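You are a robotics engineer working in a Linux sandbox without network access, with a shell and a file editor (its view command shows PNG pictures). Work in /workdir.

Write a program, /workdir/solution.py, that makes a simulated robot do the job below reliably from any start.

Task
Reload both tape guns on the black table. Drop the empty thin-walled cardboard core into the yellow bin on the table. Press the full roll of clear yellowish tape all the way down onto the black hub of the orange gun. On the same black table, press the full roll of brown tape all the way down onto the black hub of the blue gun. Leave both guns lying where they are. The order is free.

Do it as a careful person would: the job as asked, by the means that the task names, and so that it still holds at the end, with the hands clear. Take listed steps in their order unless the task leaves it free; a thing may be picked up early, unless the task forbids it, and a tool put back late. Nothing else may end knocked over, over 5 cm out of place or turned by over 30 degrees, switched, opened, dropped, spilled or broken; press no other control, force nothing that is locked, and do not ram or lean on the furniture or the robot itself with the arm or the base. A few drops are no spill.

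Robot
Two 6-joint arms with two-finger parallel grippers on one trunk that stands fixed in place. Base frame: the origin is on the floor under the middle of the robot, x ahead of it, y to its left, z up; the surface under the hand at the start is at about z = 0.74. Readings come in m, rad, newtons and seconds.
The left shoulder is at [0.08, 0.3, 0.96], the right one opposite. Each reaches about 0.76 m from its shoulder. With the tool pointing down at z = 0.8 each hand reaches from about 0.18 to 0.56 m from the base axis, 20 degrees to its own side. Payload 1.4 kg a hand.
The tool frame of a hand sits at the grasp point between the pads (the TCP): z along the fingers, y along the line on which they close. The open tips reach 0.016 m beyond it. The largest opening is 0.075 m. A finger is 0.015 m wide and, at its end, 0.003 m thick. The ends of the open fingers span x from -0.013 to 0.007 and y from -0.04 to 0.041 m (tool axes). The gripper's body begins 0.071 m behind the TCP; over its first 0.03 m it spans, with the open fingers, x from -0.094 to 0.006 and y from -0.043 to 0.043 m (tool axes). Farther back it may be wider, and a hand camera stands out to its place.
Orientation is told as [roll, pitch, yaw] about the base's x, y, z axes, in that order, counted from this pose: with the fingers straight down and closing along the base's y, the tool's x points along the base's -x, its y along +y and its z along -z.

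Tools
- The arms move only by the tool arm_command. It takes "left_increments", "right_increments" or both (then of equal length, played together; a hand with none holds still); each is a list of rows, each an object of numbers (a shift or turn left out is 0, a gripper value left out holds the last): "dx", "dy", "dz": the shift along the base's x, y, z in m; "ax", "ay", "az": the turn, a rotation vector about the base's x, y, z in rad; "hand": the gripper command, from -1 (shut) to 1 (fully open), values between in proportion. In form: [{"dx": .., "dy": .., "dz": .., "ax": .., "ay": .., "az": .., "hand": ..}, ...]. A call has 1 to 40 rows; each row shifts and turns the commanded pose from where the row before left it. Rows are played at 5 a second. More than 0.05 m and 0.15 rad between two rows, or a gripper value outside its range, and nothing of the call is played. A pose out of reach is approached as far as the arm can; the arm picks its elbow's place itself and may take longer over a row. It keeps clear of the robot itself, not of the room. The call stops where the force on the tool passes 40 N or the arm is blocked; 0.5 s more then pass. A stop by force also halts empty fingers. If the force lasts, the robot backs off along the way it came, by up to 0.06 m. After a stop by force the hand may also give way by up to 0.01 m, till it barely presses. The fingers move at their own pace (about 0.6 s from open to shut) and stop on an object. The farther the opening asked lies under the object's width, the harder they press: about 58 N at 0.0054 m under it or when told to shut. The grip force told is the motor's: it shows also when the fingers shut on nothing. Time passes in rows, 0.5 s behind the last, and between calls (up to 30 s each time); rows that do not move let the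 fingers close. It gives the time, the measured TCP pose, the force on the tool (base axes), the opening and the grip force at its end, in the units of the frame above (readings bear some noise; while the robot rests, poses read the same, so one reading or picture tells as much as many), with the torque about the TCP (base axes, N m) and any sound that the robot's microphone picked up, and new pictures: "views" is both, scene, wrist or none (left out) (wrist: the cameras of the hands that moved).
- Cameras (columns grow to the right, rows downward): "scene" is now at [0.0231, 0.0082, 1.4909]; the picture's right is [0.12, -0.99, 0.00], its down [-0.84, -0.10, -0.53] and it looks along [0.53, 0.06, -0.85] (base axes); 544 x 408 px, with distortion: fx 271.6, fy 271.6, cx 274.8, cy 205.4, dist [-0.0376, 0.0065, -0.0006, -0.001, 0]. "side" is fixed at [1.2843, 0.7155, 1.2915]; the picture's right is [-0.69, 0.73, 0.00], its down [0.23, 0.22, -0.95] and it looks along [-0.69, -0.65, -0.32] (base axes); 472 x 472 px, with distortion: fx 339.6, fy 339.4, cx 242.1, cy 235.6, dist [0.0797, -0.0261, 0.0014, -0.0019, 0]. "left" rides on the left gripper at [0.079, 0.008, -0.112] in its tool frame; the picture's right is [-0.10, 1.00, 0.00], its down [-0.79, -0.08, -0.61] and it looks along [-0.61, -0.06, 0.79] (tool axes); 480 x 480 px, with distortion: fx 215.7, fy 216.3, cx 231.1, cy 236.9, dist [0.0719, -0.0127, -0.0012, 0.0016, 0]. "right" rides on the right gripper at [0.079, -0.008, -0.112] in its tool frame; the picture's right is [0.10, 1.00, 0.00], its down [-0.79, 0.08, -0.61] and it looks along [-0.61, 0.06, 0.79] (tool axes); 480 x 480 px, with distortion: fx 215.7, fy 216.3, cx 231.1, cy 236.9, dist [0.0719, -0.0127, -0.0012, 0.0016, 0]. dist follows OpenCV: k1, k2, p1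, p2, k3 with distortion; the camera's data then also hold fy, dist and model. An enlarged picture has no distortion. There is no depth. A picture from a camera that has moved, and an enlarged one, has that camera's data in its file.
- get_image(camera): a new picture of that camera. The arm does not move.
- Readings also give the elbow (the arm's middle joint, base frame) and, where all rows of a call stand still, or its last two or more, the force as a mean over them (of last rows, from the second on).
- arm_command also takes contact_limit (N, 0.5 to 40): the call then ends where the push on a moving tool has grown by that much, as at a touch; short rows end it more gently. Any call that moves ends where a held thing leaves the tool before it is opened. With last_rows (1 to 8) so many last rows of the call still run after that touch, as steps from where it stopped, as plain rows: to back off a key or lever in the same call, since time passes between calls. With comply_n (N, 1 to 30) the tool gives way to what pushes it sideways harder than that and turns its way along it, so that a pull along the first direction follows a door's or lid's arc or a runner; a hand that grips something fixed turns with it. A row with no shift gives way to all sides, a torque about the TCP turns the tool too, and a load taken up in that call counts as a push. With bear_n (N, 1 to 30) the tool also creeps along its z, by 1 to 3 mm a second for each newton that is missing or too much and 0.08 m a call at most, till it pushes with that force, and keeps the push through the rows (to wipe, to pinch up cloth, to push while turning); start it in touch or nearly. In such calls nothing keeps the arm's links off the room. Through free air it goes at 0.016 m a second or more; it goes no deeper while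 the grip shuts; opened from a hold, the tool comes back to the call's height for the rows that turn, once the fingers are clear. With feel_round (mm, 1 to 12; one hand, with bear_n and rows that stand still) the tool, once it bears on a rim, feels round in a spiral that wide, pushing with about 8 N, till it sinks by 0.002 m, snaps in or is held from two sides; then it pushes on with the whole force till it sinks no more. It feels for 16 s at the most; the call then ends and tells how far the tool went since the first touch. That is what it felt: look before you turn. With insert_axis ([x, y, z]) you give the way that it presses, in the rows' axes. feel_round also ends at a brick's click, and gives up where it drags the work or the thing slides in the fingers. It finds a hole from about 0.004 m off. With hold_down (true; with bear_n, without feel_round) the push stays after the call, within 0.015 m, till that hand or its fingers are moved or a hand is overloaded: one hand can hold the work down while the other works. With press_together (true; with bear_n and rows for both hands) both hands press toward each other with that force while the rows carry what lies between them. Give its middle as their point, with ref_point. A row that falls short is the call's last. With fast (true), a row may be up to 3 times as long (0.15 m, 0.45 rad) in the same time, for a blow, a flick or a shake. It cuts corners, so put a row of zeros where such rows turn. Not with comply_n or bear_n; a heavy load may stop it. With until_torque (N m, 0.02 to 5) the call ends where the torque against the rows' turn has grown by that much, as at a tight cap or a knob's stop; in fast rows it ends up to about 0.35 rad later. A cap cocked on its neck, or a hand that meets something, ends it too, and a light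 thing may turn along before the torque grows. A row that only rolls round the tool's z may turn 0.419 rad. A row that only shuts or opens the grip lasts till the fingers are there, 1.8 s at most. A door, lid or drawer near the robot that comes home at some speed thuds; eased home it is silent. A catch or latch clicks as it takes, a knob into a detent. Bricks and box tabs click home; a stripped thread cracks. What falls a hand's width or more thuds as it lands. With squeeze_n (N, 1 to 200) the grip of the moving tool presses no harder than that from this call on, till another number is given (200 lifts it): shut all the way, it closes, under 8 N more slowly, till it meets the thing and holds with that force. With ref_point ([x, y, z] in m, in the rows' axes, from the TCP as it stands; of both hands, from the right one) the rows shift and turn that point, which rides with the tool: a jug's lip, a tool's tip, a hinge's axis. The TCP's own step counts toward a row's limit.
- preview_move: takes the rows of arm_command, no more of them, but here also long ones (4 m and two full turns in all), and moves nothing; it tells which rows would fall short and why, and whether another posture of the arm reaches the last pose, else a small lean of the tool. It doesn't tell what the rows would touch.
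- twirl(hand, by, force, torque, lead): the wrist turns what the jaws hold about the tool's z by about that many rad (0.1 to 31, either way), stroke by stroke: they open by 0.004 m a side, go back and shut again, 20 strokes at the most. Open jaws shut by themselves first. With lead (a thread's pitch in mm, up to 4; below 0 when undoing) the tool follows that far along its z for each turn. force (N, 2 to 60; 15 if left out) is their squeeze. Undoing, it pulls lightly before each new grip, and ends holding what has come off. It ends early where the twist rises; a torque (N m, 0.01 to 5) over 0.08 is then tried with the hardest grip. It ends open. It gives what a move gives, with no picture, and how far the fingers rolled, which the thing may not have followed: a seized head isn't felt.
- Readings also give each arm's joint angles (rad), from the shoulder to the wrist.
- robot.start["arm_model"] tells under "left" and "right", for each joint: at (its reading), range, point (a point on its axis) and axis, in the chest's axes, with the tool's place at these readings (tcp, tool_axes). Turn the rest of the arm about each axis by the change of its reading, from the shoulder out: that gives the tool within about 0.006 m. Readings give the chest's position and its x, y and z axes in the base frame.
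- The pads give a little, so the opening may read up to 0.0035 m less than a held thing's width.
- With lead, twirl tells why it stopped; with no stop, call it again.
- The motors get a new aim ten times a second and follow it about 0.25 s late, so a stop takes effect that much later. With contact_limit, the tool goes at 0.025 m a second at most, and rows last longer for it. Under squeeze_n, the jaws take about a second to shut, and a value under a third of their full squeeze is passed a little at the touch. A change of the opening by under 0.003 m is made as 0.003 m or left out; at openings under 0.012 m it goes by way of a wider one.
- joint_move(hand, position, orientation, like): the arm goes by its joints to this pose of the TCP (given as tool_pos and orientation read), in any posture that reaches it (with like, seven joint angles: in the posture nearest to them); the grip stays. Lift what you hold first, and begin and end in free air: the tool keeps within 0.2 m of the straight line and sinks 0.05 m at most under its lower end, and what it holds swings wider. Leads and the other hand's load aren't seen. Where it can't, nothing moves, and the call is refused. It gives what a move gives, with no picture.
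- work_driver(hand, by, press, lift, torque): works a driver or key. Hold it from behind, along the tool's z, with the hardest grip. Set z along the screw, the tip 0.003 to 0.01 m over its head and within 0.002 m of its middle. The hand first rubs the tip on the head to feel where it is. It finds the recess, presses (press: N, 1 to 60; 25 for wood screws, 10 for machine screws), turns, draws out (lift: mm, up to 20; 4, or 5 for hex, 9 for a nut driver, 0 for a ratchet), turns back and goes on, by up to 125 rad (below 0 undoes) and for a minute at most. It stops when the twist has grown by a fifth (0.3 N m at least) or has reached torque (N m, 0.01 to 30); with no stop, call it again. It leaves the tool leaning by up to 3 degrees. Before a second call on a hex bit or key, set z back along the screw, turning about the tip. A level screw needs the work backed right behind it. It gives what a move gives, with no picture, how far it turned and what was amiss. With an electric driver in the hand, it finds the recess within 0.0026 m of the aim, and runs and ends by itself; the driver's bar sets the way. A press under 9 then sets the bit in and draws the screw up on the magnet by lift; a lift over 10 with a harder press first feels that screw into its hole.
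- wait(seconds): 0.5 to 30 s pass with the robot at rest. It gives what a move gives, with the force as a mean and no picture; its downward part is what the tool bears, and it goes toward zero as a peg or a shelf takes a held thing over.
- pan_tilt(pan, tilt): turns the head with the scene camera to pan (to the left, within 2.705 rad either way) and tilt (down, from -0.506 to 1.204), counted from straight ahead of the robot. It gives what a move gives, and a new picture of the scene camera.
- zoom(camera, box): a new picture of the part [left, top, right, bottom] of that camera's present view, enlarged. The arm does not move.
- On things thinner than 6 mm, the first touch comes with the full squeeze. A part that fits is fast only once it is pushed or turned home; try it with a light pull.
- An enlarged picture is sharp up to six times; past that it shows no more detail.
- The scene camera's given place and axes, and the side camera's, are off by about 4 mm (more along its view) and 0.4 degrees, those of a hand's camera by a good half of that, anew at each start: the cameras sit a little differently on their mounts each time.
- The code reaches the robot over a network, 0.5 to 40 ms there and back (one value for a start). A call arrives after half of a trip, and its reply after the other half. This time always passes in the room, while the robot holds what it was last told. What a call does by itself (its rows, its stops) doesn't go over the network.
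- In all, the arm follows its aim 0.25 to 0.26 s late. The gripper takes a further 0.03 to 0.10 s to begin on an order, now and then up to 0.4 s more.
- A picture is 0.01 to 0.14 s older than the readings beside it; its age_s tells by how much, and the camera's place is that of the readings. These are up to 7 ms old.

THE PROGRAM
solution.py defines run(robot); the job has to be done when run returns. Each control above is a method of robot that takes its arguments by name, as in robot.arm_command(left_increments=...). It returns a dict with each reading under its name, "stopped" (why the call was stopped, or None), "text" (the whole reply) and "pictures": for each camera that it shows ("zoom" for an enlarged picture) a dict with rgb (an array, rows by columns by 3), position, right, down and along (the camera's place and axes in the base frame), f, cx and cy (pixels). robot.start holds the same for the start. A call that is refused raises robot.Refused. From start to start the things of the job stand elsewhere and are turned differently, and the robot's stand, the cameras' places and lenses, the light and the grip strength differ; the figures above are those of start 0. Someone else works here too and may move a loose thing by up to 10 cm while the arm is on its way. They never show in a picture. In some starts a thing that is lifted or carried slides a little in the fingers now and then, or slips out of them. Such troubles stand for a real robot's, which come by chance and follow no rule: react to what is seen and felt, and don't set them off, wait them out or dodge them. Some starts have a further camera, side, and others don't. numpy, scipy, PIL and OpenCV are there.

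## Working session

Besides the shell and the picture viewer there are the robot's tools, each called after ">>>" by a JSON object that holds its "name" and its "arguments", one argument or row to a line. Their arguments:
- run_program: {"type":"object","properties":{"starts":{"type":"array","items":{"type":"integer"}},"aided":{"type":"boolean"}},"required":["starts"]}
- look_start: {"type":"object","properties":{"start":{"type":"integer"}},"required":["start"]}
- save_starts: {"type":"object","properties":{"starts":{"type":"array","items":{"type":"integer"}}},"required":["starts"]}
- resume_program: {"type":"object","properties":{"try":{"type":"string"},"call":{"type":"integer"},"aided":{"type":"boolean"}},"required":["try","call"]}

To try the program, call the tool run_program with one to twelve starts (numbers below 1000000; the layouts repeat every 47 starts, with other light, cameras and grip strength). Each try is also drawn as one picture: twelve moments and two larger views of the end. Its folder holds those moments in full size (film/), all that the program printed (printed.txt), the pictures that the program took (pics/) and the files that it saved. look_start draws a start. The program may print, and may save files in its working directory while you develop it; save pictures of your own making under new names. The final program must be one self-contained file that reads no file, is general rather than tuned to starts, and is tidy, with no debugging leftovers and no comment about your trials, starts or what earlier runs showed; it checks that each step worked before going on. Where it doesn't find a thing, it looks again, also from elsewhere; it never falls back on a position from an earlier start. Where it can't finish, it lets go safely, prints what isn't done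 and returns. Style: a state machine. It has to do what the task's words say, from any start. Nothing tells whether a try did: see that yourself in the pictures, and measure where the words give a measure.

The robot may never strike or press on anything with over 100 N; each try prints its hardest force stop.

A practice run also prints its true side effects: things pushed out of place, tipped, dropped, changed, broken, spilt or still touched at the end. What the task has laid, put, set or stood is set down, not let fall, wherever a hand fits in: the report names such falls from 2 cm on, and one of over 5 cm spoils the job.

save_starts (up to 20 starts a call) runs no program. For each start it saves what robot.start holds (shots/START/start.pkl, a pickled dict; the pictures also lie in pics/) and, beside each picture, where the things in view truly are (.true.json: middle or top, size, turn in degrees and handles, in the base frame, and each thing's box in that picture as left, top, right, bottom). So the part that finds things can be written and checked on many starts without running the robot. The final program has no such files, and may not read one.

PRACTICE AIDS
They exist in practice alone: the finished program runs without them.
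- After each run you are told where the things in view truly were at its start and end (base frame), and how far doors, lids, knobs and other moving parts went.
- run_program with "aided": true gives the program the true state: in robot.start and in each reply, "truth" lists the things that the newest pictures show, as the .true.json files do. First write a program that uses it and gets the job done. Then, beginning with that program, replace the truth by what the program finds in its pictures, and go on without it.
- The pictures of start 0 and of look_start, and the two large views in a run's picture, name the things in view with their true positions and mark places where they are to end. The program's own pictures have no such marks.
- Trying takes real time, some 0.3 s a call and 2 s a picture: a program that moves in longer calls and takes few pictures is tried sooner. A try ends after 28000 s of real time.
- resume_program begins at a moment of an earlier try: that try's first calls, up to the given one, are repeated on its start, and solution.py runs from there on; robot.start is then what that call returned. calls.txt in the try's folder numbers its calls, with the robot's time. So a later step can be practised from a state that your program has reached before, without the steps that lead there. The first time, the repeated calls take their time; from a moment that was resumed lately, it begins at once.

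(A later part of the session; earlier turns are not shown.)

```bash
cd /workdir && ls && wc -l solution.py && python3 -c "import solution" && cat solution.py | head -420
```

```text
build.py
cal.py
camerr.pkl
d_.py
dev.py
dev_spill.py
dev_tail.py
ed.py
exp_head.py
hand_best.pkl
jerr.py
kin.py
lg.sh
mont.py
pics
runs
shots
sl.sh
solution.py
src
src_v2
src_v3
src_v4
src_v5
start0
summ.py
t_bin.py
t_cost.py
t_geo.py
t_hand.py
t_held.py
t_lag.py
t_plan.py
t_plate.py
t_rad.py
t_rim.py
t_scale.py
t_see.py
t_show.py
t_things.py
t_told.py
tab.py
v
1487 solution.py
"""Reload two tape guns and drop the spent core into the bin.

The core and the two rolls are all "tubes": each is found by the bright cardboard rim at its
upper end and is taken by its wall. The head camera finds the things and guides each roll
onto its hub; the hand cameras guide the grasps and the pressing. The job is a state machine
that surveys the table after each step and picks the next one from what it sees:

    SURVEY -> CHOOSE -> APPROACH -> GRASP -> DROP            -> SURVEY    (core into the bin)
                                          -> ALIGN -> MOUNT  -> SURVEY    (roll onto its hub)
                                          -> STAND           -> SURVEY    (to a handier place)
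                     -> PRESS                                -> SURVEY    (roll all the way down)
                     -> END

A step whose check fails leads to RECOVER, which sets down what is held and clears the hand.
"""
from collections import Counter
from dataclasses import dataclass, field
from enum import Enum, auto

import cv2
import numpy as np
from scipy.ndimage import map_coordinates, maximum_filter
from scipy.optimize import least_squares, minimize
from scipy.spatial.transform import Rotation, Slerp

# Sizes of the things, in metres.
TABLE = 0.740                                   # height of the table's top
TUBE_HEIGHT = 0.072
BORE, CARD = 0.0384, 0.0421                     # inner and outer radius of the cardboard
RADIUS = {"core": CARD, "clear": 0.058, "brown": 0.056}
TAPE_EDGE, TAPE_INSET = 0.0579, 0.0006          # a full roll's outer edge: radius, depth under the rim
SEAT, HUB_TOP, KNOB_TOP = 0.0063, 0.072, 0.0893  # heights of a gun's parts over the table
BIN_SIZE = np.array([0.235, 0.150, 0.125])
GUN_OF = {"clear": "orange", "brown": "blue"}

# Openings of the gripper: the widest, and the play beside a wall when taking it and letting it go.
OPEN = 0.075
GRASP_PLAY = 0.026
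RELEASE_PLAY = 0.016
DROP_OPENING = 0.03

# The least scores at which a knob and the bin count as found.
KNOB_MATCH = 0.58
BIN_MATCH = 1.7

UP = np.array([0.0, 0.0, 1.0])
FINGERS_DOWN = np.diag([-1.0, 1.0, -1.0])


# ---------------------------------------------------------------- geometry

def wall(kind):
    """The thickness of a tube's wall."""
    return RADIUS[kind] - BORE


def unit(v):
    return v / np.maximum(np.linalg.norm(v, axis=-1, keepdims=True), 1e-12)


def turn(vector):
    return Rotation.from_rotvec(vector).as_matrix()


def turn_vector(matrix):
    return Rotation.from_matrix(matrix).as_rotvec()


def turn_onto(a, b):
    """The smallest rotation that takes the unit vector a to b."""
    return turn(unit(np.cross(a, b)) * angle_between(a, b))


def angle_between(a, b):
    return float(np.arctan2(np.linalg.norm(np.cross(a, b)), a @ b))


def flat(v):
    return np.asarray(v) * [1.0, 1.0, 0.0]


def gap_xy(a, b):
    return float(np.linalg.norm(flat(a - b)))


def heading(angle):
    angle = np.asarray(angle, float)
    return np.stack([np.cos(angle), np.sin(angle), np.zeros_like(angle)], -1)


def bearing(v):
    return float(np.arctan2(v[1], v[0]))


def spokes(normal, count):
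    """Unit vectors evenly spread round a normal."""
    return heading(np.arange(count) * 2 * np.pi / count) @ turn_onto(UP, normal).T


def grid(*axes):
    return np.stack(np.meshgrid(*axes, indexing="ij"), -1)


def span(half, step):
    """Evenly spaced values from -half to half."""
    count = int(round(half / step))
    return np.arange(-count, count + 1) * step


def peaks(score, apart, count):
    """Indices of the highest local maxima of an array."""
    found = np.argwhere((score == maximum_filter(score, apart)) & (score > 0))
    return [tuple(i) for i in sorted(found, key=lambda i: -score[tuple(i)])[:count]]


# ---------------------------------------------------------------- seeing

class View:
    """A picture together with its camera."""

    def __init__(self, picture):
        self.rgb = np.asarray(picture["rgb"], np.float32)
        self.white = self.rgb.min(axis=2)
        self.size = np.array(self.white.shape[::-1])
        self.position = np.array(picture["position"], float)
        axes = np.array([picture["right"], picture["down"], picture["along"]], float).T
        self.axes = Rotation.from_matrix(axes).as_matrix()
        self.focal = np.array([picture["f"], picture.get("fy", picture["f"])], float)
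        self.middle = np.array([picture["cx"], picture["cy"]], float)
        self.dist = np.array(picture.get("dist", np.zeros(5)), float)

    def project(self, points):
        """The pixels at which points of the base frame show."""
        local = (np.asarray(points, float) - self.position) @ self.axes
        depth = np.maximum(local[..., 2], 1e-3)
        x, y = (np.clip(local[..., i] / depth, -1.8, 1.8) for i in (0, 1))
        k1, k2, p1, p2, k3 = self.dist
        r = x * x + y * y
        gain = 1 + r * (k1 + r * (k2 + r * k3))
        bent = np.stack([x * gain + 2 * p1 * x * y + p2 * (r + 2 * x * x),
                         y * gain + p1 * (r + 2 * y * y) + 2 * p2 * x * y], -1)
        return bent * self.focal + self.middle

    def shows(self, points, margin=0):
        pixels = self.project(points)
        return ((pixels >= margin) & (pixels <= self.size - 1 - margin)).all(-1)

    def pixel_size(self, point):
        """How many metres a pixel spans at a point."""
        return float((point - self.position) @ self.axes[:, 2] / self.focal[0])

    def at_pixels(self, image, pixels, mode="nearest"):
        return map_coordinates(image, [pixels[..., 1], pixels[..., 0]], order=1, mode=mode)

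    def sample(self, image, points):
        return self.at_pixels(image, self.project(points), "constant")

    def colours_at(self, pixels):
        return np.stack([self.at_pixels(self.rgb[..., i], pixels, "constant") for i in range(3)], -1)

    def colours(self, points):
        return self.colours_at(self.project(points))


def blur(image, sigma):
    return cv2.GaussianBlur(image, (0, 0), sigma)


@dataclass
class Rim:
    """The bright cardboard circle at a tube's end; support is the share of it that was seen."""
    centre: np.ndarray
    normal: np.ndarray
    support: float = 1.0

    @property
    def tilt(self):
        return angle_between(self.normal, UP)

    @property
    def foot(self):
        return self.centre - TUBE_HEIGHT * self.normal


def ridge_image(view, sigma):
    """Thin bright lines, relative to their surroundings."""
    wide = blur(view.white, 3 * sigma)
    return np.clip((blur(view.white, sigma) - wide) / (wide + 20), -0.3, 0.3)


def rim_guesses(view, places, normal, sigma, apart, count):
    """Those of a grid of places round which a rim-sized bright circle shows best."""
    ridge = ridge_image(view, sigma)
    circle = (BORE + CARD) / 2 * spokes(normal, 32)
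    score = sum(view.sample(ridge, places + offset) for offset in circle) / len(circle)
    return [places[i] for i in peaks(score, apart, count)]


def crossings(pixels, reach, strength):
    """Where a strength peaks along the normals of a closed curve: whether it does, the pixels, the normals."""
    across = unit((np.roll(pixels, -1, 0) - np.roll(pixels, 1, 0))[:, ::-1] * [1, -1])
    shifts = span(reach, 0.25)
    values, least = strength(pixels[:, None] + across[:, None] * shifts[:, None], across[:, None])
    rows, best = np.arange(len(values)), values.argmax(1)
    seen = (best > 0) & (best < len(shifts) - 1)
    best = np.clip(best, 1, len(shifts) - 2)
    before, top, after = (values[rows, best + i] for i in (-1, 0, 1))
    shift = shifts[best] + 0.125 * (before - after) / np.minimum(before - 2 * top + after, -1e-6)
    return seen & (top > least[rows, best]), pixels + across * shift[:, None], across


def card_band(view, centre, out, reach):
    """Where the cardboard band lies round a supposed rim: brighter than the bore, and unlike what is outside."""
    inner, outer = view.project(centre + BORE * out), view.project(centre + CARD * out)

    def strength(pixels, across):
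        width = ((outer - inner)[:, None] * across).sum(-1, keepdims=True)
        half, outward = np.maximum(abs(width) / 2, 1.0), np.sign(width) * across
        bore, first, last, beyond = (view.colours_at(pixels + offset * outward)
                                     for offset in (-half - 0.9, 0.9 - half, half - 0.9, half + 0.9))
        rise, fall = first.min(-1) - bore.min(-1), last.min(-1) - beyond.min(-1)
        fall = np.maximum(fall, 0.25 * np.linalg.norm(last - beyond, axis=-1) * (half[..., 0] > 1.7))
        return np.sqrt(np.maximum(rise, 0) * fall), 5 + 0.07 * first.min(-1)

    return crossings((inner + outer) / 2, reach, strength)


def colour_edge(view, circle, reach):
    """Where the colour changes most round a supposed circle."""
    def strength(pixels, across):
        a, b = (view.colours_at(pixels + side * across) for side in (-1.2, 1.2))
        return np.linalg.norm(a - b, axis=-1), 8 + 0.04 * np.linalg.norm(a + b, axis=-1)

    return crossings(view.project(circle), reach, strength)


def refine_rim(view, centre, normal, full):
    """Fit a rim's place and tilt; of a full roll, the outer edges of the tape are fitted as well."""
    frame = turn_onto(UP, normal)
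    out = spokes(normal, 90)
    near = out @ unit(view.position - centre) > 0.05
    band = (CARD - BORE) / view.pixel_size(centre)
    circles = [((BORE + CARD) / 2 * out, True)]
    if full:
        circles.append((TAPE_EDGE * out - TAPE_INSET * normal, True))
        circles.append((TAPE_EDGE * out - (TUBE_HEIGHT - TAPE_INSET) * normal, near))
    points = np.concatenate([circle for circle, _ in circles])
    visible = np.concatenate([np.broadcast_to(shown, len(out)) for _, shown in circles])
    state = np.zeros(5)

    def pose(x):
        return centre + x[:3] * 0.01, turn(frame[:, :2] @ x[3:] * 0.12)

    for reach in (max(1.3 * band, 5), max(0.8 * band, 3.5), 3, 2):
        place, tilt = pose(state)
        found = [card_band(view, place, out @ tilt.T, reach)]
        found += [colour_edge(view, place + circle @ tilt.T, reach) for circle, _ in circles[1:]]
        seen, pixels, across = map(np.concatenate, zip(*found))
        seen &= visible
        if seen[:len(out)].sum() < 20:
            return None

        def misses(x):
            place, tilt = pose(x)
            off = (view.project(place + points[seen] @ tilt.T) - pixels[seen]) * across[seen]
            return np.r_[off.sum(1), 0.1 * x[:3], 0.3 * x[3:]]

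        fit = least_squares(misses, state, loss="cauchy", f_scale=reach / 6, max_nfev=20)
        state = fit.x
    place, tilt = pose(state)
    return Rim(place, tilt @ normal, float((abs(fit.fun[:-5]) < 0.6).sum() / visible.sum()))


def find_rim(view, centre, normal=UP, within=0.02, least=0.4, full=False, lean=0.0):
    """The best rim near a supposed one, or None; with lean, tilts that far from the supposed one are tried too."""
    frame = turn_onto(UP, unit(centre - view.position))
    layers = span(within, 0.04 * np.linalg.norm(centre - view.position))
    places = centre + grid(span(within, 0.0015), span(within, 0.0015), layers) @ frame.T
    sigma = max(0.0013 / view.pixel_size(centre), 1.0)
    tilts = [normal]
    if lean:
        tilts += [*unit(normal + 0.5 * lean * spokes(normal, 6)), *unit(normal + lean * spokes(normal, 10))]
    best = None
    for tilt in tilts:
        guesses = rim_guesses(view, places, tilt, sigma, 3, 3)
        guesses += rim_guesses(view, places[:, :, len(layers) // 2], tilt, sigma, 3, 1)
        for guess in guesses:
            rim = refine_rim(view, guess, tilt, full)
            if rim is None or np.linalg.norm(rim.centre - centre) >= 2 * within:
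                continue
            if rim.support > 0.7:
                return rim
            if rim.support >= (best.support if best else least):
                best = rim
        if best and best.support > 0.55:
            break
    return best


def tube_kind(view, rim):
    """Tell the tubes apart by what lies just outside the cardboard."""
    out = spokes(rim.normal, 48)
    card = np.median(view.colours(rim.centre + (BORE + CARD) / 2 * out), axis=0)
    wound = view.colours(rim.centre + 0.049 * out) / np.maximum(card, 1)
    red, green, _ = np.median(wound, axis=0)
    if np.quantile(wound[:, 0], 0.35) < 0.36:
        return "core"
    return "brown" if red > 1.08 * green else "clear"


def paint(rgb, colour):
    """How much each pixel is of a gun's or the bin's colour, from 0 to 1."""
    red, green, blue = np.moveaxis(rgb, -1, 0)
    if colour == "orange":
        share = (red - 1.2 * green) / (red + 25) / 0.3
    elif colour == "blue":
        share = ((blue - red) / (blue + 40) - 0.25) / 0.25 * (green > 0.3 * blue)
    else:
        share = ((np.minimum(red, green) - blue) / (np.maximum(red, green) + 25) - 0.3) / 0.3
    return np.clip(share, 0, 1).astype(np.float32)


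def gun_guesses(view, places, colour):
    """Those of a grid of places round which most of a gun's colour shows."""
    step = abs(places[1, 0, 0] - places[0, 0, 0])
    colours = view.colours(places)
    bright = np.clip(colours.max(-1) / 150, 0, 1)
    score = blur(paint(colours, colour) * bright, 0.04 / step)
    return [places[i] for i in peaks(score - 0.01, int(0.12 / step), 3)]


def knob_pattern(lean, step):
    """A hub's top as seen on the plane of its knob; lean is the shift per unit of depth."""
    xy = grid(span(0.045, step), span(0.045, step))

    def disc(radius, depth):
        return np.linalg.norm(xy - lean * depth, axis=-1) < radius

    nut, washer = disc(0.0055, -0.002), disc(0.0078, 0.0)
    knob = np.any([disc(0.0113, depth) for depth in np.linspace(0, 0.011, 6)], axis=0)
    mask = (disc(0.026, 0.017) | disc(0.0135, 0.0)).astype(np.float32)
    colour = (knob & ~washer & ~nut).astype(np.float32)
    white = np.maximum(nut, 0.4 * washer).astype(np.float32)
    return blur(colour, 0.0007 / step), blur(white, 0.0007 / step), mask


def find_knob(view, around, within, colour):
    """The middle of a hub's knob on the level of `around`, and how well it matches."""
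    step = 0.0005 if within < 0.05 else 0.001
    sight = view.position - around
    pattern, white, mask = knob_pattern(sight[:2] / sight[2], step)
    offsets = span(within + 0.045, step)
    places = around + grid(offsets, offsets, [0.0])[:, :, 0]
    colours = view.colours(places)

    def match(image, template):
        image = image + 0.02 * (np.indices(image.shape).sum(0) % 2).astype(np.float32)
        return np.nan_to_num(cv2.matchTemplate(image, template, cv2.TM_CCOEFF_NORMED, mask=mask))

    score = (match(paint(colours, colour), pattern) + match(colours.min(-1) / 255, white)) / 2
    row, column = np.unravel_index(score.argmax(), score.shape)
    return places[row + len(mask) // 2, column + len(mask) // 2], float(score.max())


def gun_heading(view, hub, colour):
    """Which way a gun lies: the turn that best lays its painted parts on its colour."""
    handle = [(x, 0.27 * x - 0.027 + side, 0.055) for x in np.linspace(0.11, 0.2, 7) for side in (-0.013, 0.013)]
    head = [(x, y, 0.082) for x in (0.025, 0.035, 0.06, 0.07) for y in (-0.092, -0.108)]
    plate = [(x, y, 0.003) for x in (0.03, 0.05) for y in (-0.05, -0.07)]
    parts = np.array(handle + head + plate)
    painted = blur(paint(view.rgb, colour), 0.004 / view.pixel_size(hub))
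    angles = np.radians(np.arange(0.0, 360.0, 2.0))
    return max(angles, key=lambda a: view.sample(painted, hub + parts @ turn(a * UP).T).mean())


class BinFinder:
    """Scores poses (x, y, turn) of the bin against a picture. Its x runs from its low end to its high end."""

    # Corners: the four at the top, the four at the bottom, the two of the low end's edge.
    CORNERS = np.array([(x * (BIN_SIZE[0] / 2 - inset), y * (BIN_SIZE[1] / 2 - inset), z)
                        for z, inset, count in ((BIN_SIZE[2], 0.001, 4), (0.0, 0.006, 4), (0.068, 0.003, 2))
                        for x, y in [(-1, -1), (-1, 1), (1, 1), (1, -1)][:count]])
    WALLS = np.array([(8, 9, 5, 4), (1, 2, 6, 5), (2, 3, 7, 6), (3, 0, 4, 7)])
    OUTWARD = np.array([(-1, 0, 0), (0, 1, 0), (1, 0, 0), (0, -1, 0)])

    def __init__(self, view):
        self.view = view
        red, green, blue = np.moveaxis(view.rgb, -1, 0)
        self.yellow = np.clip((np.log((np.minimum(red, green) + 6) / (blue + 6)) - 0.25) / 0.4, 0, 1)
        self.vivid = np.clip((np.minimum(red, green) - blue) / 100, 0, 1)

    def corners(self, pose):
        """The pixels of the bin's corners."""
        return self.view.project(Placed(np.r_[pose[:2], TABLE], pose[2]).to_base(self.CORNERS))

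    def patch_score(self, pose, yellow):
        """Yellow within the silhouette, less what yellow lies just outside it."""
        pixels = self.corners(pose)
        margin = max(int(0.12 * np.ptp(pixels, axis=0).min()), 1)
        low = np.clip(pixels.min(0).astype(int) - margin - 1, 0, self.view.size - 2)
        high = np.clip(pixels.max(0).astype(int) + margin + 2, low + 2, self.view.size)
        yellow = yellow[low[1]:high[1], low[0]:high[0]]
        inside = np.zeros(yellow.shape, np.uint8)
        for face in [*self.WALLS, (4, 5, 6, 7)]:
            cv2.fillConvexPoly(inside, np.round((pixels[list(face)] - low) * 16).astype(np.int32), 1, shift=4)
        around = cv2.dilate(inside, np.ones((2 * margin + 1,) * 2, np.uint8)) - inside
        return cv2.mean(yellow, inside)[0] - cv2.mean(yellow, around)[0]

    def edge_score(self, pose, image, reach):
        """The share of the bin's visible edges that the picture shows."""
        sight = Placed(np.r_[pose[:2], TABLE], pose[2]).to_own(self.view.position)
        facing = self.OUTWARD @ sight > abs(self.OUTWARD) @ BIN_SIZE / 2
        edges = [*self.WALLS[:, :2], (0, 8), (1, 9), *self.WALLS[facing, 2:]]
        edges += [self.WALLS[i, [0, 3]] for i in range(4) if facing[i] or facing[i - 1]]
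        ends = self.corners(pose)[np.array(edges)]
        along = ends[:, 1] - ends[:, 0]
        across = unit(along[:, ::-1] * [1, -1]) * reach
        points = ends[:, None, 0] + along[:, None] * np.linspace(0.06, 0.94, 14)[:, None]
        left, right = points + across[:, None], points - across[:, None]
        step = sum(abs(self.view.at_pixels(channel, left) - self.view.at_pixels(channel, right)) for channel in image)
```

>>> {"name": "run_program", "arguments": {
  "starts": [94,97,101,102,104,105,108,118],
  "aided": false
}}

```text
start 94: the program ran to its end; ended at 206 s after 174 calls; force stops 0; side effects: none; picture: runs/019_start94/film.png
truly, at the start (base frame, m): empty tape core middle [0.326, -0.071, 0.776], turned 119.0 degrees; parts bin middle [0.828, -0.247, 0.802], turned 33.0 degrees; clear tape roll middle [0.357, -0.237, 0.776], turned -28.0 degrees; orange tape gun hub top [0.447, 0.022, 0.746], turned -90.0 degrees; brown tape stock roll middle [0.294, 0.394, 0.776], turned 152.0 degrees; blue tape gun hub top [0.51, 0.27, 0.747], turned -90.0 degrees; blue gun brake knob middle [0.51, 0.27, 0.823], turned to 0.0 degrees (shut 0.0, open 180.0); blue gun hub middle [0.51, 0.27, 0.777], turned to -0.1 degrees (shut 0.0, open 360.0); blue gun hub spring middle [0.528, 0.301, 0.778], slid to -0.0 (shut 0.0, open 0.004); blue gun wiper middle [0.509, 0.152, 0.782], turned to -0.0 degrees (shut -20.0, open 50.0); orange gun wiper middle [0.446, -0.096, 0.782], turned to 0.0 degrees (shut -20.0, open 50.0); blue gun roller middle [0.574, 0.172, 0.782], turned to 1.9 degrees (shut 0.0, open 360.0); blue gun tape guide middle [0.601, 0.19, 0.786], turned to -0.2 degrees (shut 0.0, open 38.0); blue tape gun middle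 [0.6, 0.232, 0.782], turned -90.0 degrees; orange gun roller middle [0.511, -0.076, 0.782], turned to -0.0 degrees (shut 0.0, open 360.0); orange gun hub spring middle [0.465, 0.053, 0.778], slid to -0.0 (shut 0.0, open 0.004)
truly, at the end (base frame, m): empty tape core middle [0.852, -0.235, 0.78], turned 92.0 degrees; parts bin middle [0.828, -0.247, 0.802], turned 33.0 degrees; clear tape roll middle [0.437, 0.017, 0.782], turned 23.0 degrees; brown tape stock roll middle [0.51, 0.265, 0.782], turned 87.0 degrees; blue tape gun hub top [0.51, 0.264, 0.746], turned -87.0 degrees
truly, parts that move: blue gun brake knob turns from 0 (shut) to 180 (open) degrees: 0 at the start, 0 to 0 on the way, 0 at the end; blue gun hub turns from 0 (shut) to 360 (open) degrees: -0.1 at the start, -0.1 to 9.2 on the way, 9.1 at the end; blue gun hub spring slides from 0 (shut) to 4 (open) mm: -0 at the start, -0 to 2 on the way, 1.2 at the end; blue gun wiper turns from -20 (shut) to 50 (open) degrees: -0 at the start, -0 to -0 on the way, 0 at the end; orange gun wiper turns from -20 (shut) to 50 (open) degrees: 0 at the start, 0 to 0 on the way, 0 at the end; blue gun roller turns from 0 (shut) to 360 (open) degrees: 1.9 at the start, 1.9 to 1.9 on the way, 1.9 at the end; blue gun tape guide turns from 0 (shut) to 38 (open) degrees: -0.2 at the start, -0.2 to -0.2 on the way, -0.2 at the end; orange gun roller turns from 0 (shut) to 360 (open) degrees: -0 at the start, -0 to -0 on the way, -0 at the end

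start 97: the program ran to its end; ended at 206 s after 163 calls; force stops 0; side effects: none; picture: runs/019_start97/film.png
truly, at the start (base frame, m): empty tape core middle [0.32, 0.013, 0.776], turned 47.0 degrees; parts bin middle [0.779, -0.337, 0.802], turned -86.0 degrees; clear tape roll middle [0.529, -0.219, 0.776], turned 118.0 degrees; orange tape gun hub top [0.447, 0.022, 0.746], turned -90.0 degrees; brown tape stock roll middle [0.284, 0.388, 0.776], turned 168.0 degrees; blue gun brake knob middle [0.51, 0.27, 0.823], turned to 0.0 degrees (shut 0.0, open 180.0); fifth clear tape length middle [0.482, -0.252, 0.776], turned to -0.0 degrees (shut 0.0, open 140.0); fourth clear tape length middle [0.473, -0.232, 0.776], turned to 0.0 degrees (shut 0.0, open 140.0); sixth clear tape length middle [0.497, -0.267, 0.776], turned to 0.0 degrees (shut 0.0, open 140.0); blue gun hub middle [0.51, 0.27, 0.777], turned to -0.1 degrees (shut 0.0, open 360.0); seventh clear tape length middle [0.517, -0.275, 0.776], turned to 0.0 degrees (shut 0.0, open 140.0); blue gun hub spring middle [0.528, 0.301, 0.778], slid to -0.0 (shut 0.0, open 0.004); second clear tape length middle [0.479, -0.19, 0.776], turned to -0.0 degrees (shut 0.0, open 140.0); blue gun wiper middle [0.509, 0.152, 0.782], turned to -0.0 degrees (shut -20.0, open 50.0); orange gun wiper middle [0.446, -0.096, 0.782], turned to 0.0 degrees (shut -20.0, open 50.0); blue gun roller middle [0.574, 0.172, 0.782], turned to 1.9 degrees (shut 0.0, open 360.0)
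truly, at the end (base frame, m): empty tape core middle [0.79, -0.356, 0.78], turned -9.0 degrees; parts bin middle [0.779, -0.337, 0.802], turned -85.0 degrees; clear tape roll middle [0.443, 0.023, 0.782], turned 163.0 degrees; orange tape gun hub top [0.442, 0.023, 0.746], turned -90.0 degrees; brown tape stock roll middle [0.51, 0.266, 0.782], turned -162.0 degrees
truly, parts that move: blue gun brake knob turns from 0 (shut) to 180 (open) degrees: 0 at the start, 0 to 0 on the way, 0 at the end; fifth clear tape length turns from 0 (shut) to 140 (open) degrees: -0 at the start, -0 to -0 on the way, 0 at the end; fourth clear tape length turns from 0 (shut) to 140 (open) degrees: 0 at the start, 0 to 0 on the way, -0 at the end; sixth clear tape length turns from 0 (shut) to 140 (open) degrees: 0 at the start, 0 to 0 on the way, -0 at the end; blue gun hub turns from 0 (shut) to 360 (open) degrees: -0.1 at the start, -2.7 to 1.5 on the way, 1.2 at the end; seventh clear tape length turns from 0 (shut) to 140 (open) degrees: 0 at the start, 0 to 0 on the way, 0 at the end; blue gun hub spring slides from 0 (shut) to 4 (open) mm: -0 at the start, -0 to 1.4 on the way, 1.2 at the end; second clear tape length turns from 0 (shut) to 140 (open) degrees: -0 at the start, -0 to -0 on the way, 0 at the end

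start 101: the program ran to its end; ended at 206 s after 169 calls; force stops 0; side effects: none; picture: runs/019_start101/film.png
truly, at the start (base frame, m): empty tape core middle [0.234, -0.182, 0.776], turned -155.0 degrees; parts bin middle [0.65, -0.41, 0.802], turned 38.0 degrees; clear tape roll middle [0.359, -0.452, 0.776], turned 50.0 degrees; orange tape gun hub top [0.447, -0.128, 0.746], turned -90.0 degrees; brown tape stock roll middle [0.511, 0.346, 0.776], turned 132.0 degrees; blue tape gun hub top [0.51, 0.12, 0.747], turned -90.0 degrees; orange gun wiper middle [0.446, -0.246, 0.782], turned to 0.0 degrees (shut -20.0, open 50.0); second clear tape length middle [0.367, -0.395, 0.776], turned to -0.0 degrees (shut 0.0, open 140.0); first clear tape length middle [0.388, -0.402, 0.776], turned to -0.0 degrees (shut 0.0, open 140.0); third clear tape length middle [0.346, -0.396, 0.776], turned to 0.0 degrees (shut 0.0, open 140.0); fourth clear tape length middle [0.326, -0.405, 0.776], turned to 0.0 degrees (shut 0.0, open 140.0); orange gun roller middle [0.511, -0.226, 0.782], turned to -0.0 degrees (shut 0.0, open 360.0); fifth clear tape length middle [0.311, -0.42, 0.776], turned to -0.0 degrees (shut 0.0, open 140.0); orange gun brake knob middle [0.447, -0.128, 0.823], turned to 0.0 degrees (shut 0.0, open 180.0); orange gun tape guide middle [0.538, -0.208, 0.786], turned to -0.2 degrees (shut 0.0, open 38.0); sixth clear tape length middle [0.303, -0.44, 0.776], turned to 0.0 degrees (shut 0.0, open 140.0)
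truly, at the end (base frame, m): empty tape core middle [0.642, -0.389, 0.78], turned 125.0 degrees; parts bin middle [0.65, -0.41, 0.802], turned 38.0 degrees; clear tape roll middle [0.448, -0.123, 0.782], turned 74.0 degrees; orange tape gun hub top [0.448, -0.123, 0.746], turned -92.0 degrees; brown tape stock roll middle [0.509, 0.116, 0.782], turned 103.0 degrees; blue tape gun hub top [0.509, 0.115, 0.746], turned -88.0 degrees
truly, parts that move: orange gun wiper turns from -20 (shut) to 50 (open) degrees: 0 at the start, 0 to 0 on the way, -0 at the end; second clear tape length turns from 0 (shut) to 140 (open) degrees: -0 at the start, -0 to -0 on the way, 0 at the end; first clear tape length turns from 0 (shut) to 140 (open) degrees: -0 at the start, -0 to 0.2 on the way, 0.2 at the end; third clear tape length turns from 0 (shut) to 140 (open) degrees: 0 at the start, 0 to 0 on the way, -0 at the end; fourth clear tape length turns from 0 (shut) to 140 (open) degrees: 0 at the start, 0 to 0 on the way, 0 at the end; orange gun roller turns from 0 (shut) to 360 (open) degrees: -0 at the start, -0 to -0 on the way, -0 at the end; fifth clear tape length turns from 0 (shut) to 140 (open) degrees: -0 at the start, -0 to -0 on the way, 0 at the end; orange gun brake knob turns from 0 (shut) to 180 (open) degrees: 0 at the start, 0 to 0 on the way, 0 at the end

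start 102: the program ran to its end; ended at 223 s after 174 calls; force stops 0; side effects: none; picture: runs/019_start102/film.png
truly, at the start (base frame, m): empty tape core middle [0.269, -0.136, 0.776], turned 72.0 degrees; parts bin middle [0.797, -0.384, 0.802], turned -99.0 degrees; clear tape roll middle [0.529, -0.275, 0.776], turned -42.0 degrees; orange tape gun hub top [0.497, -0.028, 0.746], turned -90.0 degrees; brown tape stock roll middle [0.423, 0.506, 0.776], turned 131.0 degrees; blue tape gun hub top [0.56, 0.22, 0.747], turned -90.0 degrees; clear tape end middle [0.485, -0.238, 0.776], turned to 0.0 degrees (shut 0.0, open 140.0); blue gun brake knob middle [0.56, 0.22, 0.823], turned to 0.0 degrees (shut 0.0, open 180.0); orange gun wiper middle [0.496, -0.146, 0.782], turned to 0.0 degrees (shut -20.0, open 50.0); blue gun hub middle [0.56, 0.22, 0.777], turned to -0.1 degrees (shut 0.0, open 360.0); blue gun hub spring middle [0.578, 0.251, 0.778], slid to -0.0 (shut 0.0, open 0.004); orange gun roller middle [0.561, -0.126, 0.782], turned to -0.0 degrees (shut 0.0, open 360.0); blue gun wiper middle [0.559, 0.102, 0.782], turned to -0.0 degrees (shut -20.0, open 50.0); orange gun tape guide middle [0.588, -0.108, 0.786], turned to -0.2 degrees (shut 0.0, open 38.0); orange gun brake knob middle [0.497, -0.028, 0.823], turned to 0.0 degrees (shut 0.0, open 180.0); blue gun roller middle [0.624, 0.122, 0.782], turned to 1.9 degrees (shut 0.0, open 360.0)
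truly, at the end (base frame, m): empty tape core middle [0.803, -0.379, 0.78], turned 10.0 degrees; parts bin middle [0.797, -0.384, 0.802], turned -99.0 degrees; clear tape roll middle [0.495, -0.025, 0.782], turned -48.0 degrees; orange tape gun hub top [0.495, -0.026, 0.746], turned -91.0 degrees; brown tape stock roll middle [0.561, 0.215, 0.782], turned 92.0 degrees; blue tape gun hub top [0.561, 0.214, 0.746], turned -87.0 degrees
truly, parts that move: clear tape end turns from 0 (shut) to 140 (open) degrees: 0 at the start, 0 to 0 on the way, 0 at the end; blue gun brake knob turns from 0 (shut) to 180 (open) degrees: 0 at the start, 0 to 0 on the way, 0 at the end; orange gun wiper turns from -20 (shut) to 50 (open) degrees: 0 at the start, 0 to 0 on the way, -0 at the end; blue gun hub turns from 0 (shut) to 360 (open) degrees: -0.1 at the start, -0.7 to -0 on the way, -0.4 at the end; blue gun hub spring slides from 0 (shut) to 4 (open) mm: -0 at the start, -0 to 1.7 on the way, 1.6 at the end; orange gun roller turns from 0 (shut) to 360 (open) degrees: -0 at the start, -0 to -0 on the way, -0 at the end; blue gun wiper turns from -20 (shut) to 50 (open) degrees: -0 at the start, -0 to -0 on the way, 0 at the end; orange gun tape guide turns from 0 (shut) to 38 (open) degrees: -0.2 at the start, -0.2 to -0.2 on the way, -0.2 at the end

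start 104: the program ran to its end; ended at 214 s after 174 calls; force stops 0; side effects: none; picture: runs/019_start104/film.png
truly, at the start (base frame, m): empty tape core middle [0.269, -0.23, 0.776], turned -92.0 degrees; parts bin middle [0.805, -0.298, 0.802], turned 89.0 degrees; clear tape roll middle [0.451, -0.291, 0.776], turned -167.0 degrees; orange tape gun hub top [0.497, -0.028, 0.746], turned -90.0 degrees; brown tape stock roll middle [0.392, 0.417, 0.776], turned -133.0 degrees; blue tape gun hub top [0.56, 0.22, 0.747], turned -90.0 degrees; first clear tape length middle [0.398, -0.314, 0.776], turned to -0.0 degrees (shut 0.0, open 140.0); second clear tape length middle [0.411, -0.332, 0.776], turned to -0.0 degrees (shut 0.0, open 140.0); blue gun brake knob middle [0.56, 0.22, 0.823], turned to 0.0 degrees (shut 0.0, open 180.0); orange gun wiper middle [0.496, -0.146, 0.782], turned to 0.0 degrees (shut -20.0, open 50.0); blue gun hub middle [0.56, 0.22, 0.777], turned to -0.1 degrees (shut 0.0, open 360.0); blue gun hub spring middle [0.578, 0.251, 0.778], slid to -0.0 (shut 0.0, open 0.004); orange gun roller middle [0.561, -0.126, 0.782], turned to -0.0 degrees (shut 0.0, open 360.0); blue gun wiper middle [0.559, 0.102, 0.782], turned to -0.0 degrees (shut -20.0, open 50.0); orange gun tape guide middle [0.588, -0.108, 0.786], turned to -0.2 degrees (shut 0.0, open 38.0); orange gun brake knob middle [0.497, -0.028, 0.823], turned to 0.0 degrees (shut 0.0, open 180.0)
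truly, at the end (base frame, m): empty tape core middle [0.813, -0.296, 0.78], turned -152.0 degrees; parts bin middle [0.805, -0.298, 0.802], turned 89.0 degrees; clear tape roll middle [0.499, -0.024, 0.782], turned -177.0 degrees; orange tape gun hub top [0.498, -0.024, 0.746], turned -92.0 degrees; brown tape stock roll middle [0.557, 0.216, 0.782], turned -157.0 degrees; blue tape gun hub top [0.557, 0.215, 0.746], turned -87.0 degrees
truly, parts that move: first clear tape length turns from 0 (shut) to 140 (open) degrees: -0 at the start, -0.1 to -0 on the way, 0 at the end; second clear tape length turns from 0 (shut) to 140 (open) degrees: -0 at the start, -0.1 to -0 on the way, 0 at the end; blue gun brake knob turns from 0 (shut) to 180 (open) degrees: 0 at the start, 0 to 0 on the way, 0 at the end; orange gun wiper turns from -20 (shut) to 50 (open) degrees: 0 at the start, 0 to 0 on the way, -0 at the end; blue gun hub turns from 0 (shut) to 360 (open) degrees: -0.1 at the start, -0.1 to 5 on the way, 5 at the end; blue gun hub spring slides from 0 (shut) to 4 (open) mm: -0 at the start, -0 to 1.9 on the way, 1.2 at the end; orange gun roller turns from 0 (shut) to 360 (open) degrees: -0 at the start, -0 to -0 on the way, -0 at the end; blue gun wiper turns from -20 (shut) to 50 (open) degrees: -0 at the start, -0 to -0 on the way, -0 at the end

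start 105: the program ran to its end; ended at 281 s after 206 calls; force stops 0; side effects: none; picture: runs/019_start105/film.png
truly, at the start (base frame, m): empty tape core middle [0.34, -0.213, 0.776], turned -38.0 degrees; parts bin middle [0.558, -0.705, 0.802], turned -87.0 degrees; clear tape roll middle [0.243, -0.364, 0.776], turned 5.0 degrees; orange tape gun hub top [0.473, -0.23, 0.746], turned -135.0 degrees; brown tape stock roll middle [0.672, 0.178, 0.776], turned 43.0 degrees; blue tape gun hub top [0.693, -0.099, 0.747], turned -135.0 degrees; orange gun wiper middle [0.389, -0.313, 0.782], turned to 0.0 degrees (shut -20.0, open 50.0); orange gun brake knob middle [0.473, -0.23, 0.823], turned to 0.0 degrees (shut 0.0, open 180.0); orange gun roller middle [0.449, -0.344, 0.782], turned to -0.0 degrees (shut 0.0, open 360.0); orange gun tape guide middle [0.481, -0.351, 0.786], turned to -0.2 degrees (shut 0.0, open 38.0); orange gun hub middle [0.472, -0.23, 0.777], turned to -0.0 degrees (shut 0.0, open 360.0); first clear tape length middle [0.298, -0.349, 0.776], turned to -0.0 degrees (shut 0.0, open 140.0); second clear tape length middle [0.288, -0.329, 0.776], turned to -0.0 degrees (shut 0.0, open 140.0); orange gun hub spring middle [0.507, -0.221, 0.778], slid to -0.0 (shut 0.0, open 0.004); orange tape gun middle [0.51, -0.32, 0.782], turned -135.0 degrees; blue gun wiper middle [0.608, -0.182, 0.782], turned to -0.0 degrees (shut -20.0, open 50.0)
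truly, at the end (base frame, m): empty tape core middle [0.544, -0.713, 0.78], turned -143.0 degrees; parts bin middle [0.558, -0.705, 0.802], turned -87.0 degrees; clear tape roll middle [0.469, -0.234, 0.782], turned 30.0 degrees; orange tape gun hub top [0.468, -0.235, 0.746], turned -132.0 degrees; brown tape stock roll middle [0.692, -0.098, 0.782], turned 29.0 degrees; blue tape gun hub top [0.691, -0.099, 0.746], turned -134.0 degrees; orange gun wiper middle [0.388, -0.322, 0.782], turned to 0.0 degrees (shut -20.0, open 50.0)
truly, parts that move: orange gun wiper turns from -20 (shut) to 50 (open) degrees: 0 at the start, 0 to 0 on the way, 0 at the end; orange gun brake knob turns from 0 (shut) to 180 (open) degrees: 0 at the start, 0 to 0 on the way, 0 at the end; orange gun roller turns from 0 (shut) to 360 (open) degrees: -0 at the start, -0 to -0 on the way, -0 at the end; orange gun tape guide turns from 0 (shut) to 38 (open) degrees: -0.2 at the start, -0.2 to -0.2 on the way, -0.2 at the end; orange gun hub turns from 0 (shut) to 360 (open) degrees: -0 at the start, -3 to 3.1 on the way, -3 at the end; first clear tape length turns from 0 (shut) to 140 (open) degrees: -0 at the start, -0.1 to -0 on the way, -0 at the end; second clear tape length turns from 0 (shut) to 140 (open) degrees: -0 at the start, -0 to -0 on the way, -0 at the end; orange gun hub spring slides from 0 (shut) to 4 (open) mm: -0 at the start, -0 to 2.1 on the way, 1.6 at the end

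start 108: the program ran to its end; ended at 248 s after 191 calls; force stops 0; side effects: none; picture: runs/019_start108/film.png
truly, at the start (base frame, m): empty tape core middle [0.223, -0.12, 0.776], turned 60.0 degrees; parts bin middle [0.588, -0.674, 0.802], turned -68.0 degrees; clear tape roll middle [0.234, -0.517, 0.776], turned 79.0 degrees; orange tape gun hub top [0.473, -0.23, 0.746], turned -135.0 degrees; brown tape stock roll middle [0.639, 0.024, 0.776], turned -10.0 degrees; blue tape gun hub top [0.693, -0.099, 0.747], turned -135.0 degrees; orange gun wiper middle [0.389, -0.313, 0.782], turned to 0.0 degrees (shut -20.0, open 50.0); orange gun brake knob middle [0.473, -0.23, 0.823], turned to 0.0 degrees (shut 0.0, open 180.0); orange gun roller middle [0.449, -0.344, 0.782], turned to -0.0 degrees (shut 0.0, open 360.0); orange gun tape guide middle [0.481, -0.351, 0.786], turned to -0.2 degrees (shut 0.0, open 38.0); orange gun hub middle [0.472, -0.23, 0.777], turned to -0.0 degrees (shut 0.0, open 360.0); orange gun hub spring middle [0.507, -0.221, 0.778], slid to -0.0 (shut 0.0, open 0.004); orange tape gun middle [0.51, -0.32, 0.782], turned -135.0 degrees; blue gun wiper middle [0.608, -0.182, 0.782], turned to -0.0 degrees (shut -20.0, open 50.0); blue gun roller middle [0.669, -0.214, 0.782], turned to 1.9 degrees (shut 0.0, open 360.0); blue gun tape guide middle [0.701, -0.22, 0.786], turned to -0.2 degrees (shut 0.0, open 38.0)
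truly, at the end (base frame, m): empty tape core middle [0.583, -0.704, 0.78], turned -46.0 degrees; parts bin middle [0.588, -0.674, 0.802], turned -68.0 degrees; clear tape roll middle [0.471, -0.233, 0.782], turned 107.0 degrees; brown tape stock roll middle [0.692, -0.1, 0.782], turned 7.0 degrees; orange gun wiper middle [0.389, -0.319, 0.782], turned to -0.0 degrees (shut -20.0, open 50.0)
truly, parts that move: orange gun wiper turns from -20 (shut) to 50 (open) degrees: 0 at the start, 0 to 0 on the way, -0 at the end; orange gun brake knob turns from 0 (shut) to 180 (open) degrees: 0 at the start, 0 to 0 on the way, 0 at the end; orange gun roller turns from 0 (shut) to 360 (open) degrees: -0 at the start, -0 to -0 on the way, -0 at the end; orange gun tape guide turns from 0 (shut) to 38 (open) degrees: -0.2 at the start, -0.2 to -0.2 on the way, -0.2 at the end; orange gun hub turns from 0 (shut) to 360 (open) degrees: -0 at the start, -1.4 to 0.2 on the way, -1.4 at the end; orange gun hub spring slides from 0 (shut) to 4 (open) mm: -0 at the start, -0 to 2.3 on the way, 1.8 at the end; blue gun wiper turns from -20 (shut) to 50 (open) degrees: -0 at the start, -0 to -0 on the way, 0 at the end; blue gun roller turns from 0 (shut) to 360 (open) degrees: 1.9 at the start, 1.8 to 1.9 on the way, 1.8 at the end
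Setback in APPROACH: the core tube isn't where it was.

start 118: the program ran to its end; ended at 213 s after 176 calls; force stops 0; side effects: none; picture: runs/019_start118/film.png
truly, at the start (base frame, m): empty tape core middle [0.297, -0.154, 0.776], turned -169.0 degrees; parts bin middle [0.76, -0.382, 0.802], turned -178.0 degrees; clear tape roll middle [0.509, -0.313, 0.776], turned -26.0 degrees; orange tape gun hub top [0.497, -0.028, 0.746], turned -90.0 degrees; brown tape stock roll middle [0.337, 0.413, 0.776], turned -5.0 degrees; blue tape gun hub top [0.56, 0.22, 0.747], turned -90.0 degrees; clear tape end middle [0.456, -0.291, 0.776], turned to 0.0 degrees (shut 0.0, open 140.0); eighth clear tape length middle [0.468, -0.273, 0.776], turned to 0.0 degrees (shut 0.0, open 140.0); blue gun brake knob middle [0.56, 0.22, 0.823], turned to 0.0 degrees (shut 0.0, open 180.0); blue gun hub middle [0.56, 0.22, 0.777], turned to -0.1 degrees (shut 0.0, open 360.0); orange gun wiper middle [0.496, -0.146, 0.782], turned to 0.0 degrees (shut -20.0, open 50.0); blue gun hub spring middle [0.578, 0.251, 0.778], slid to -0.0 (shut 0.0, open 0.004); orange gun roller middle [0.561, -0.126, 0.782], turned to -0.0 degrees (shut 0.0, open 360.0); orange gun tape guide middle [0.588, -0.108, 0.786], turned to -0.2 degrees (shut 0.0, open 38.0); orange gun brake knob middle [0.497, -0.028, 0.823], turned to 0.0 degrees (shut 0.0, open 180.0); blue gun roller middle [0.624, 0.122, 0.782], turned to 1.9 degrees (shut 0.0, open 360.0)
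truly, at the end (base frame, m): empty tape core middle [0.786, -0.407, 0.78], turned 137.0 degrees; parts bin middle [0.76, -0.382, 0.802], turned -178.0 degrees; clear tape roll middle [0.497, -0.025, 0.782], turned -25.0 degrees; orange tape gun hub top [0.497, -0.025, 0.746], turned -91.0 degrees; brown tape stock roll middle [0.562, 0.216, 0.782], turned -27.0 degrees; blue tape gun hub top [0.561, 0.215, 0.746], turned -89.0 degrees
truly, parts that move: clear tape end turns from 0 (shut) to 140 (open) degrees: 0 at the start, 0 to 0 on the way, 0 at the end; eighth clear tape length turns from 0 (shut) to 140 (open) degrees: 0 at the start, 0 to 0 on the way, 0 at the end; blue gun brake knob turns from 0 (shut) to 180 (open) degrees: 0 at the start, 0 to 0 on the way, 0 at the end; blue gun hub turns from 0 (shut) to 360 (open) degrees: -0.1 at the start, -2.2 to 1 on the way, 1 at the end; orange gun wiper turns from -20 (shut) to 50 (open) degrees: 0 at the start, 0 to 0 on the way, -0 at the end; blue gun hub spring slides from 0 (shut) to 4 (open) mm: -0 at the start, -0 to 2 on the way, 1.6 at the end; orange gun roller turns from 0 (shut) to 360 (open) degrees: -0 at the start, -0 to -0 on the way, -0 at the end; orange gun tape guide turns from 0 (shut) to 38 (open) degrees: -0.2 at the start, -0.2 to -0.2 on the way, -0.2 at the end
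```

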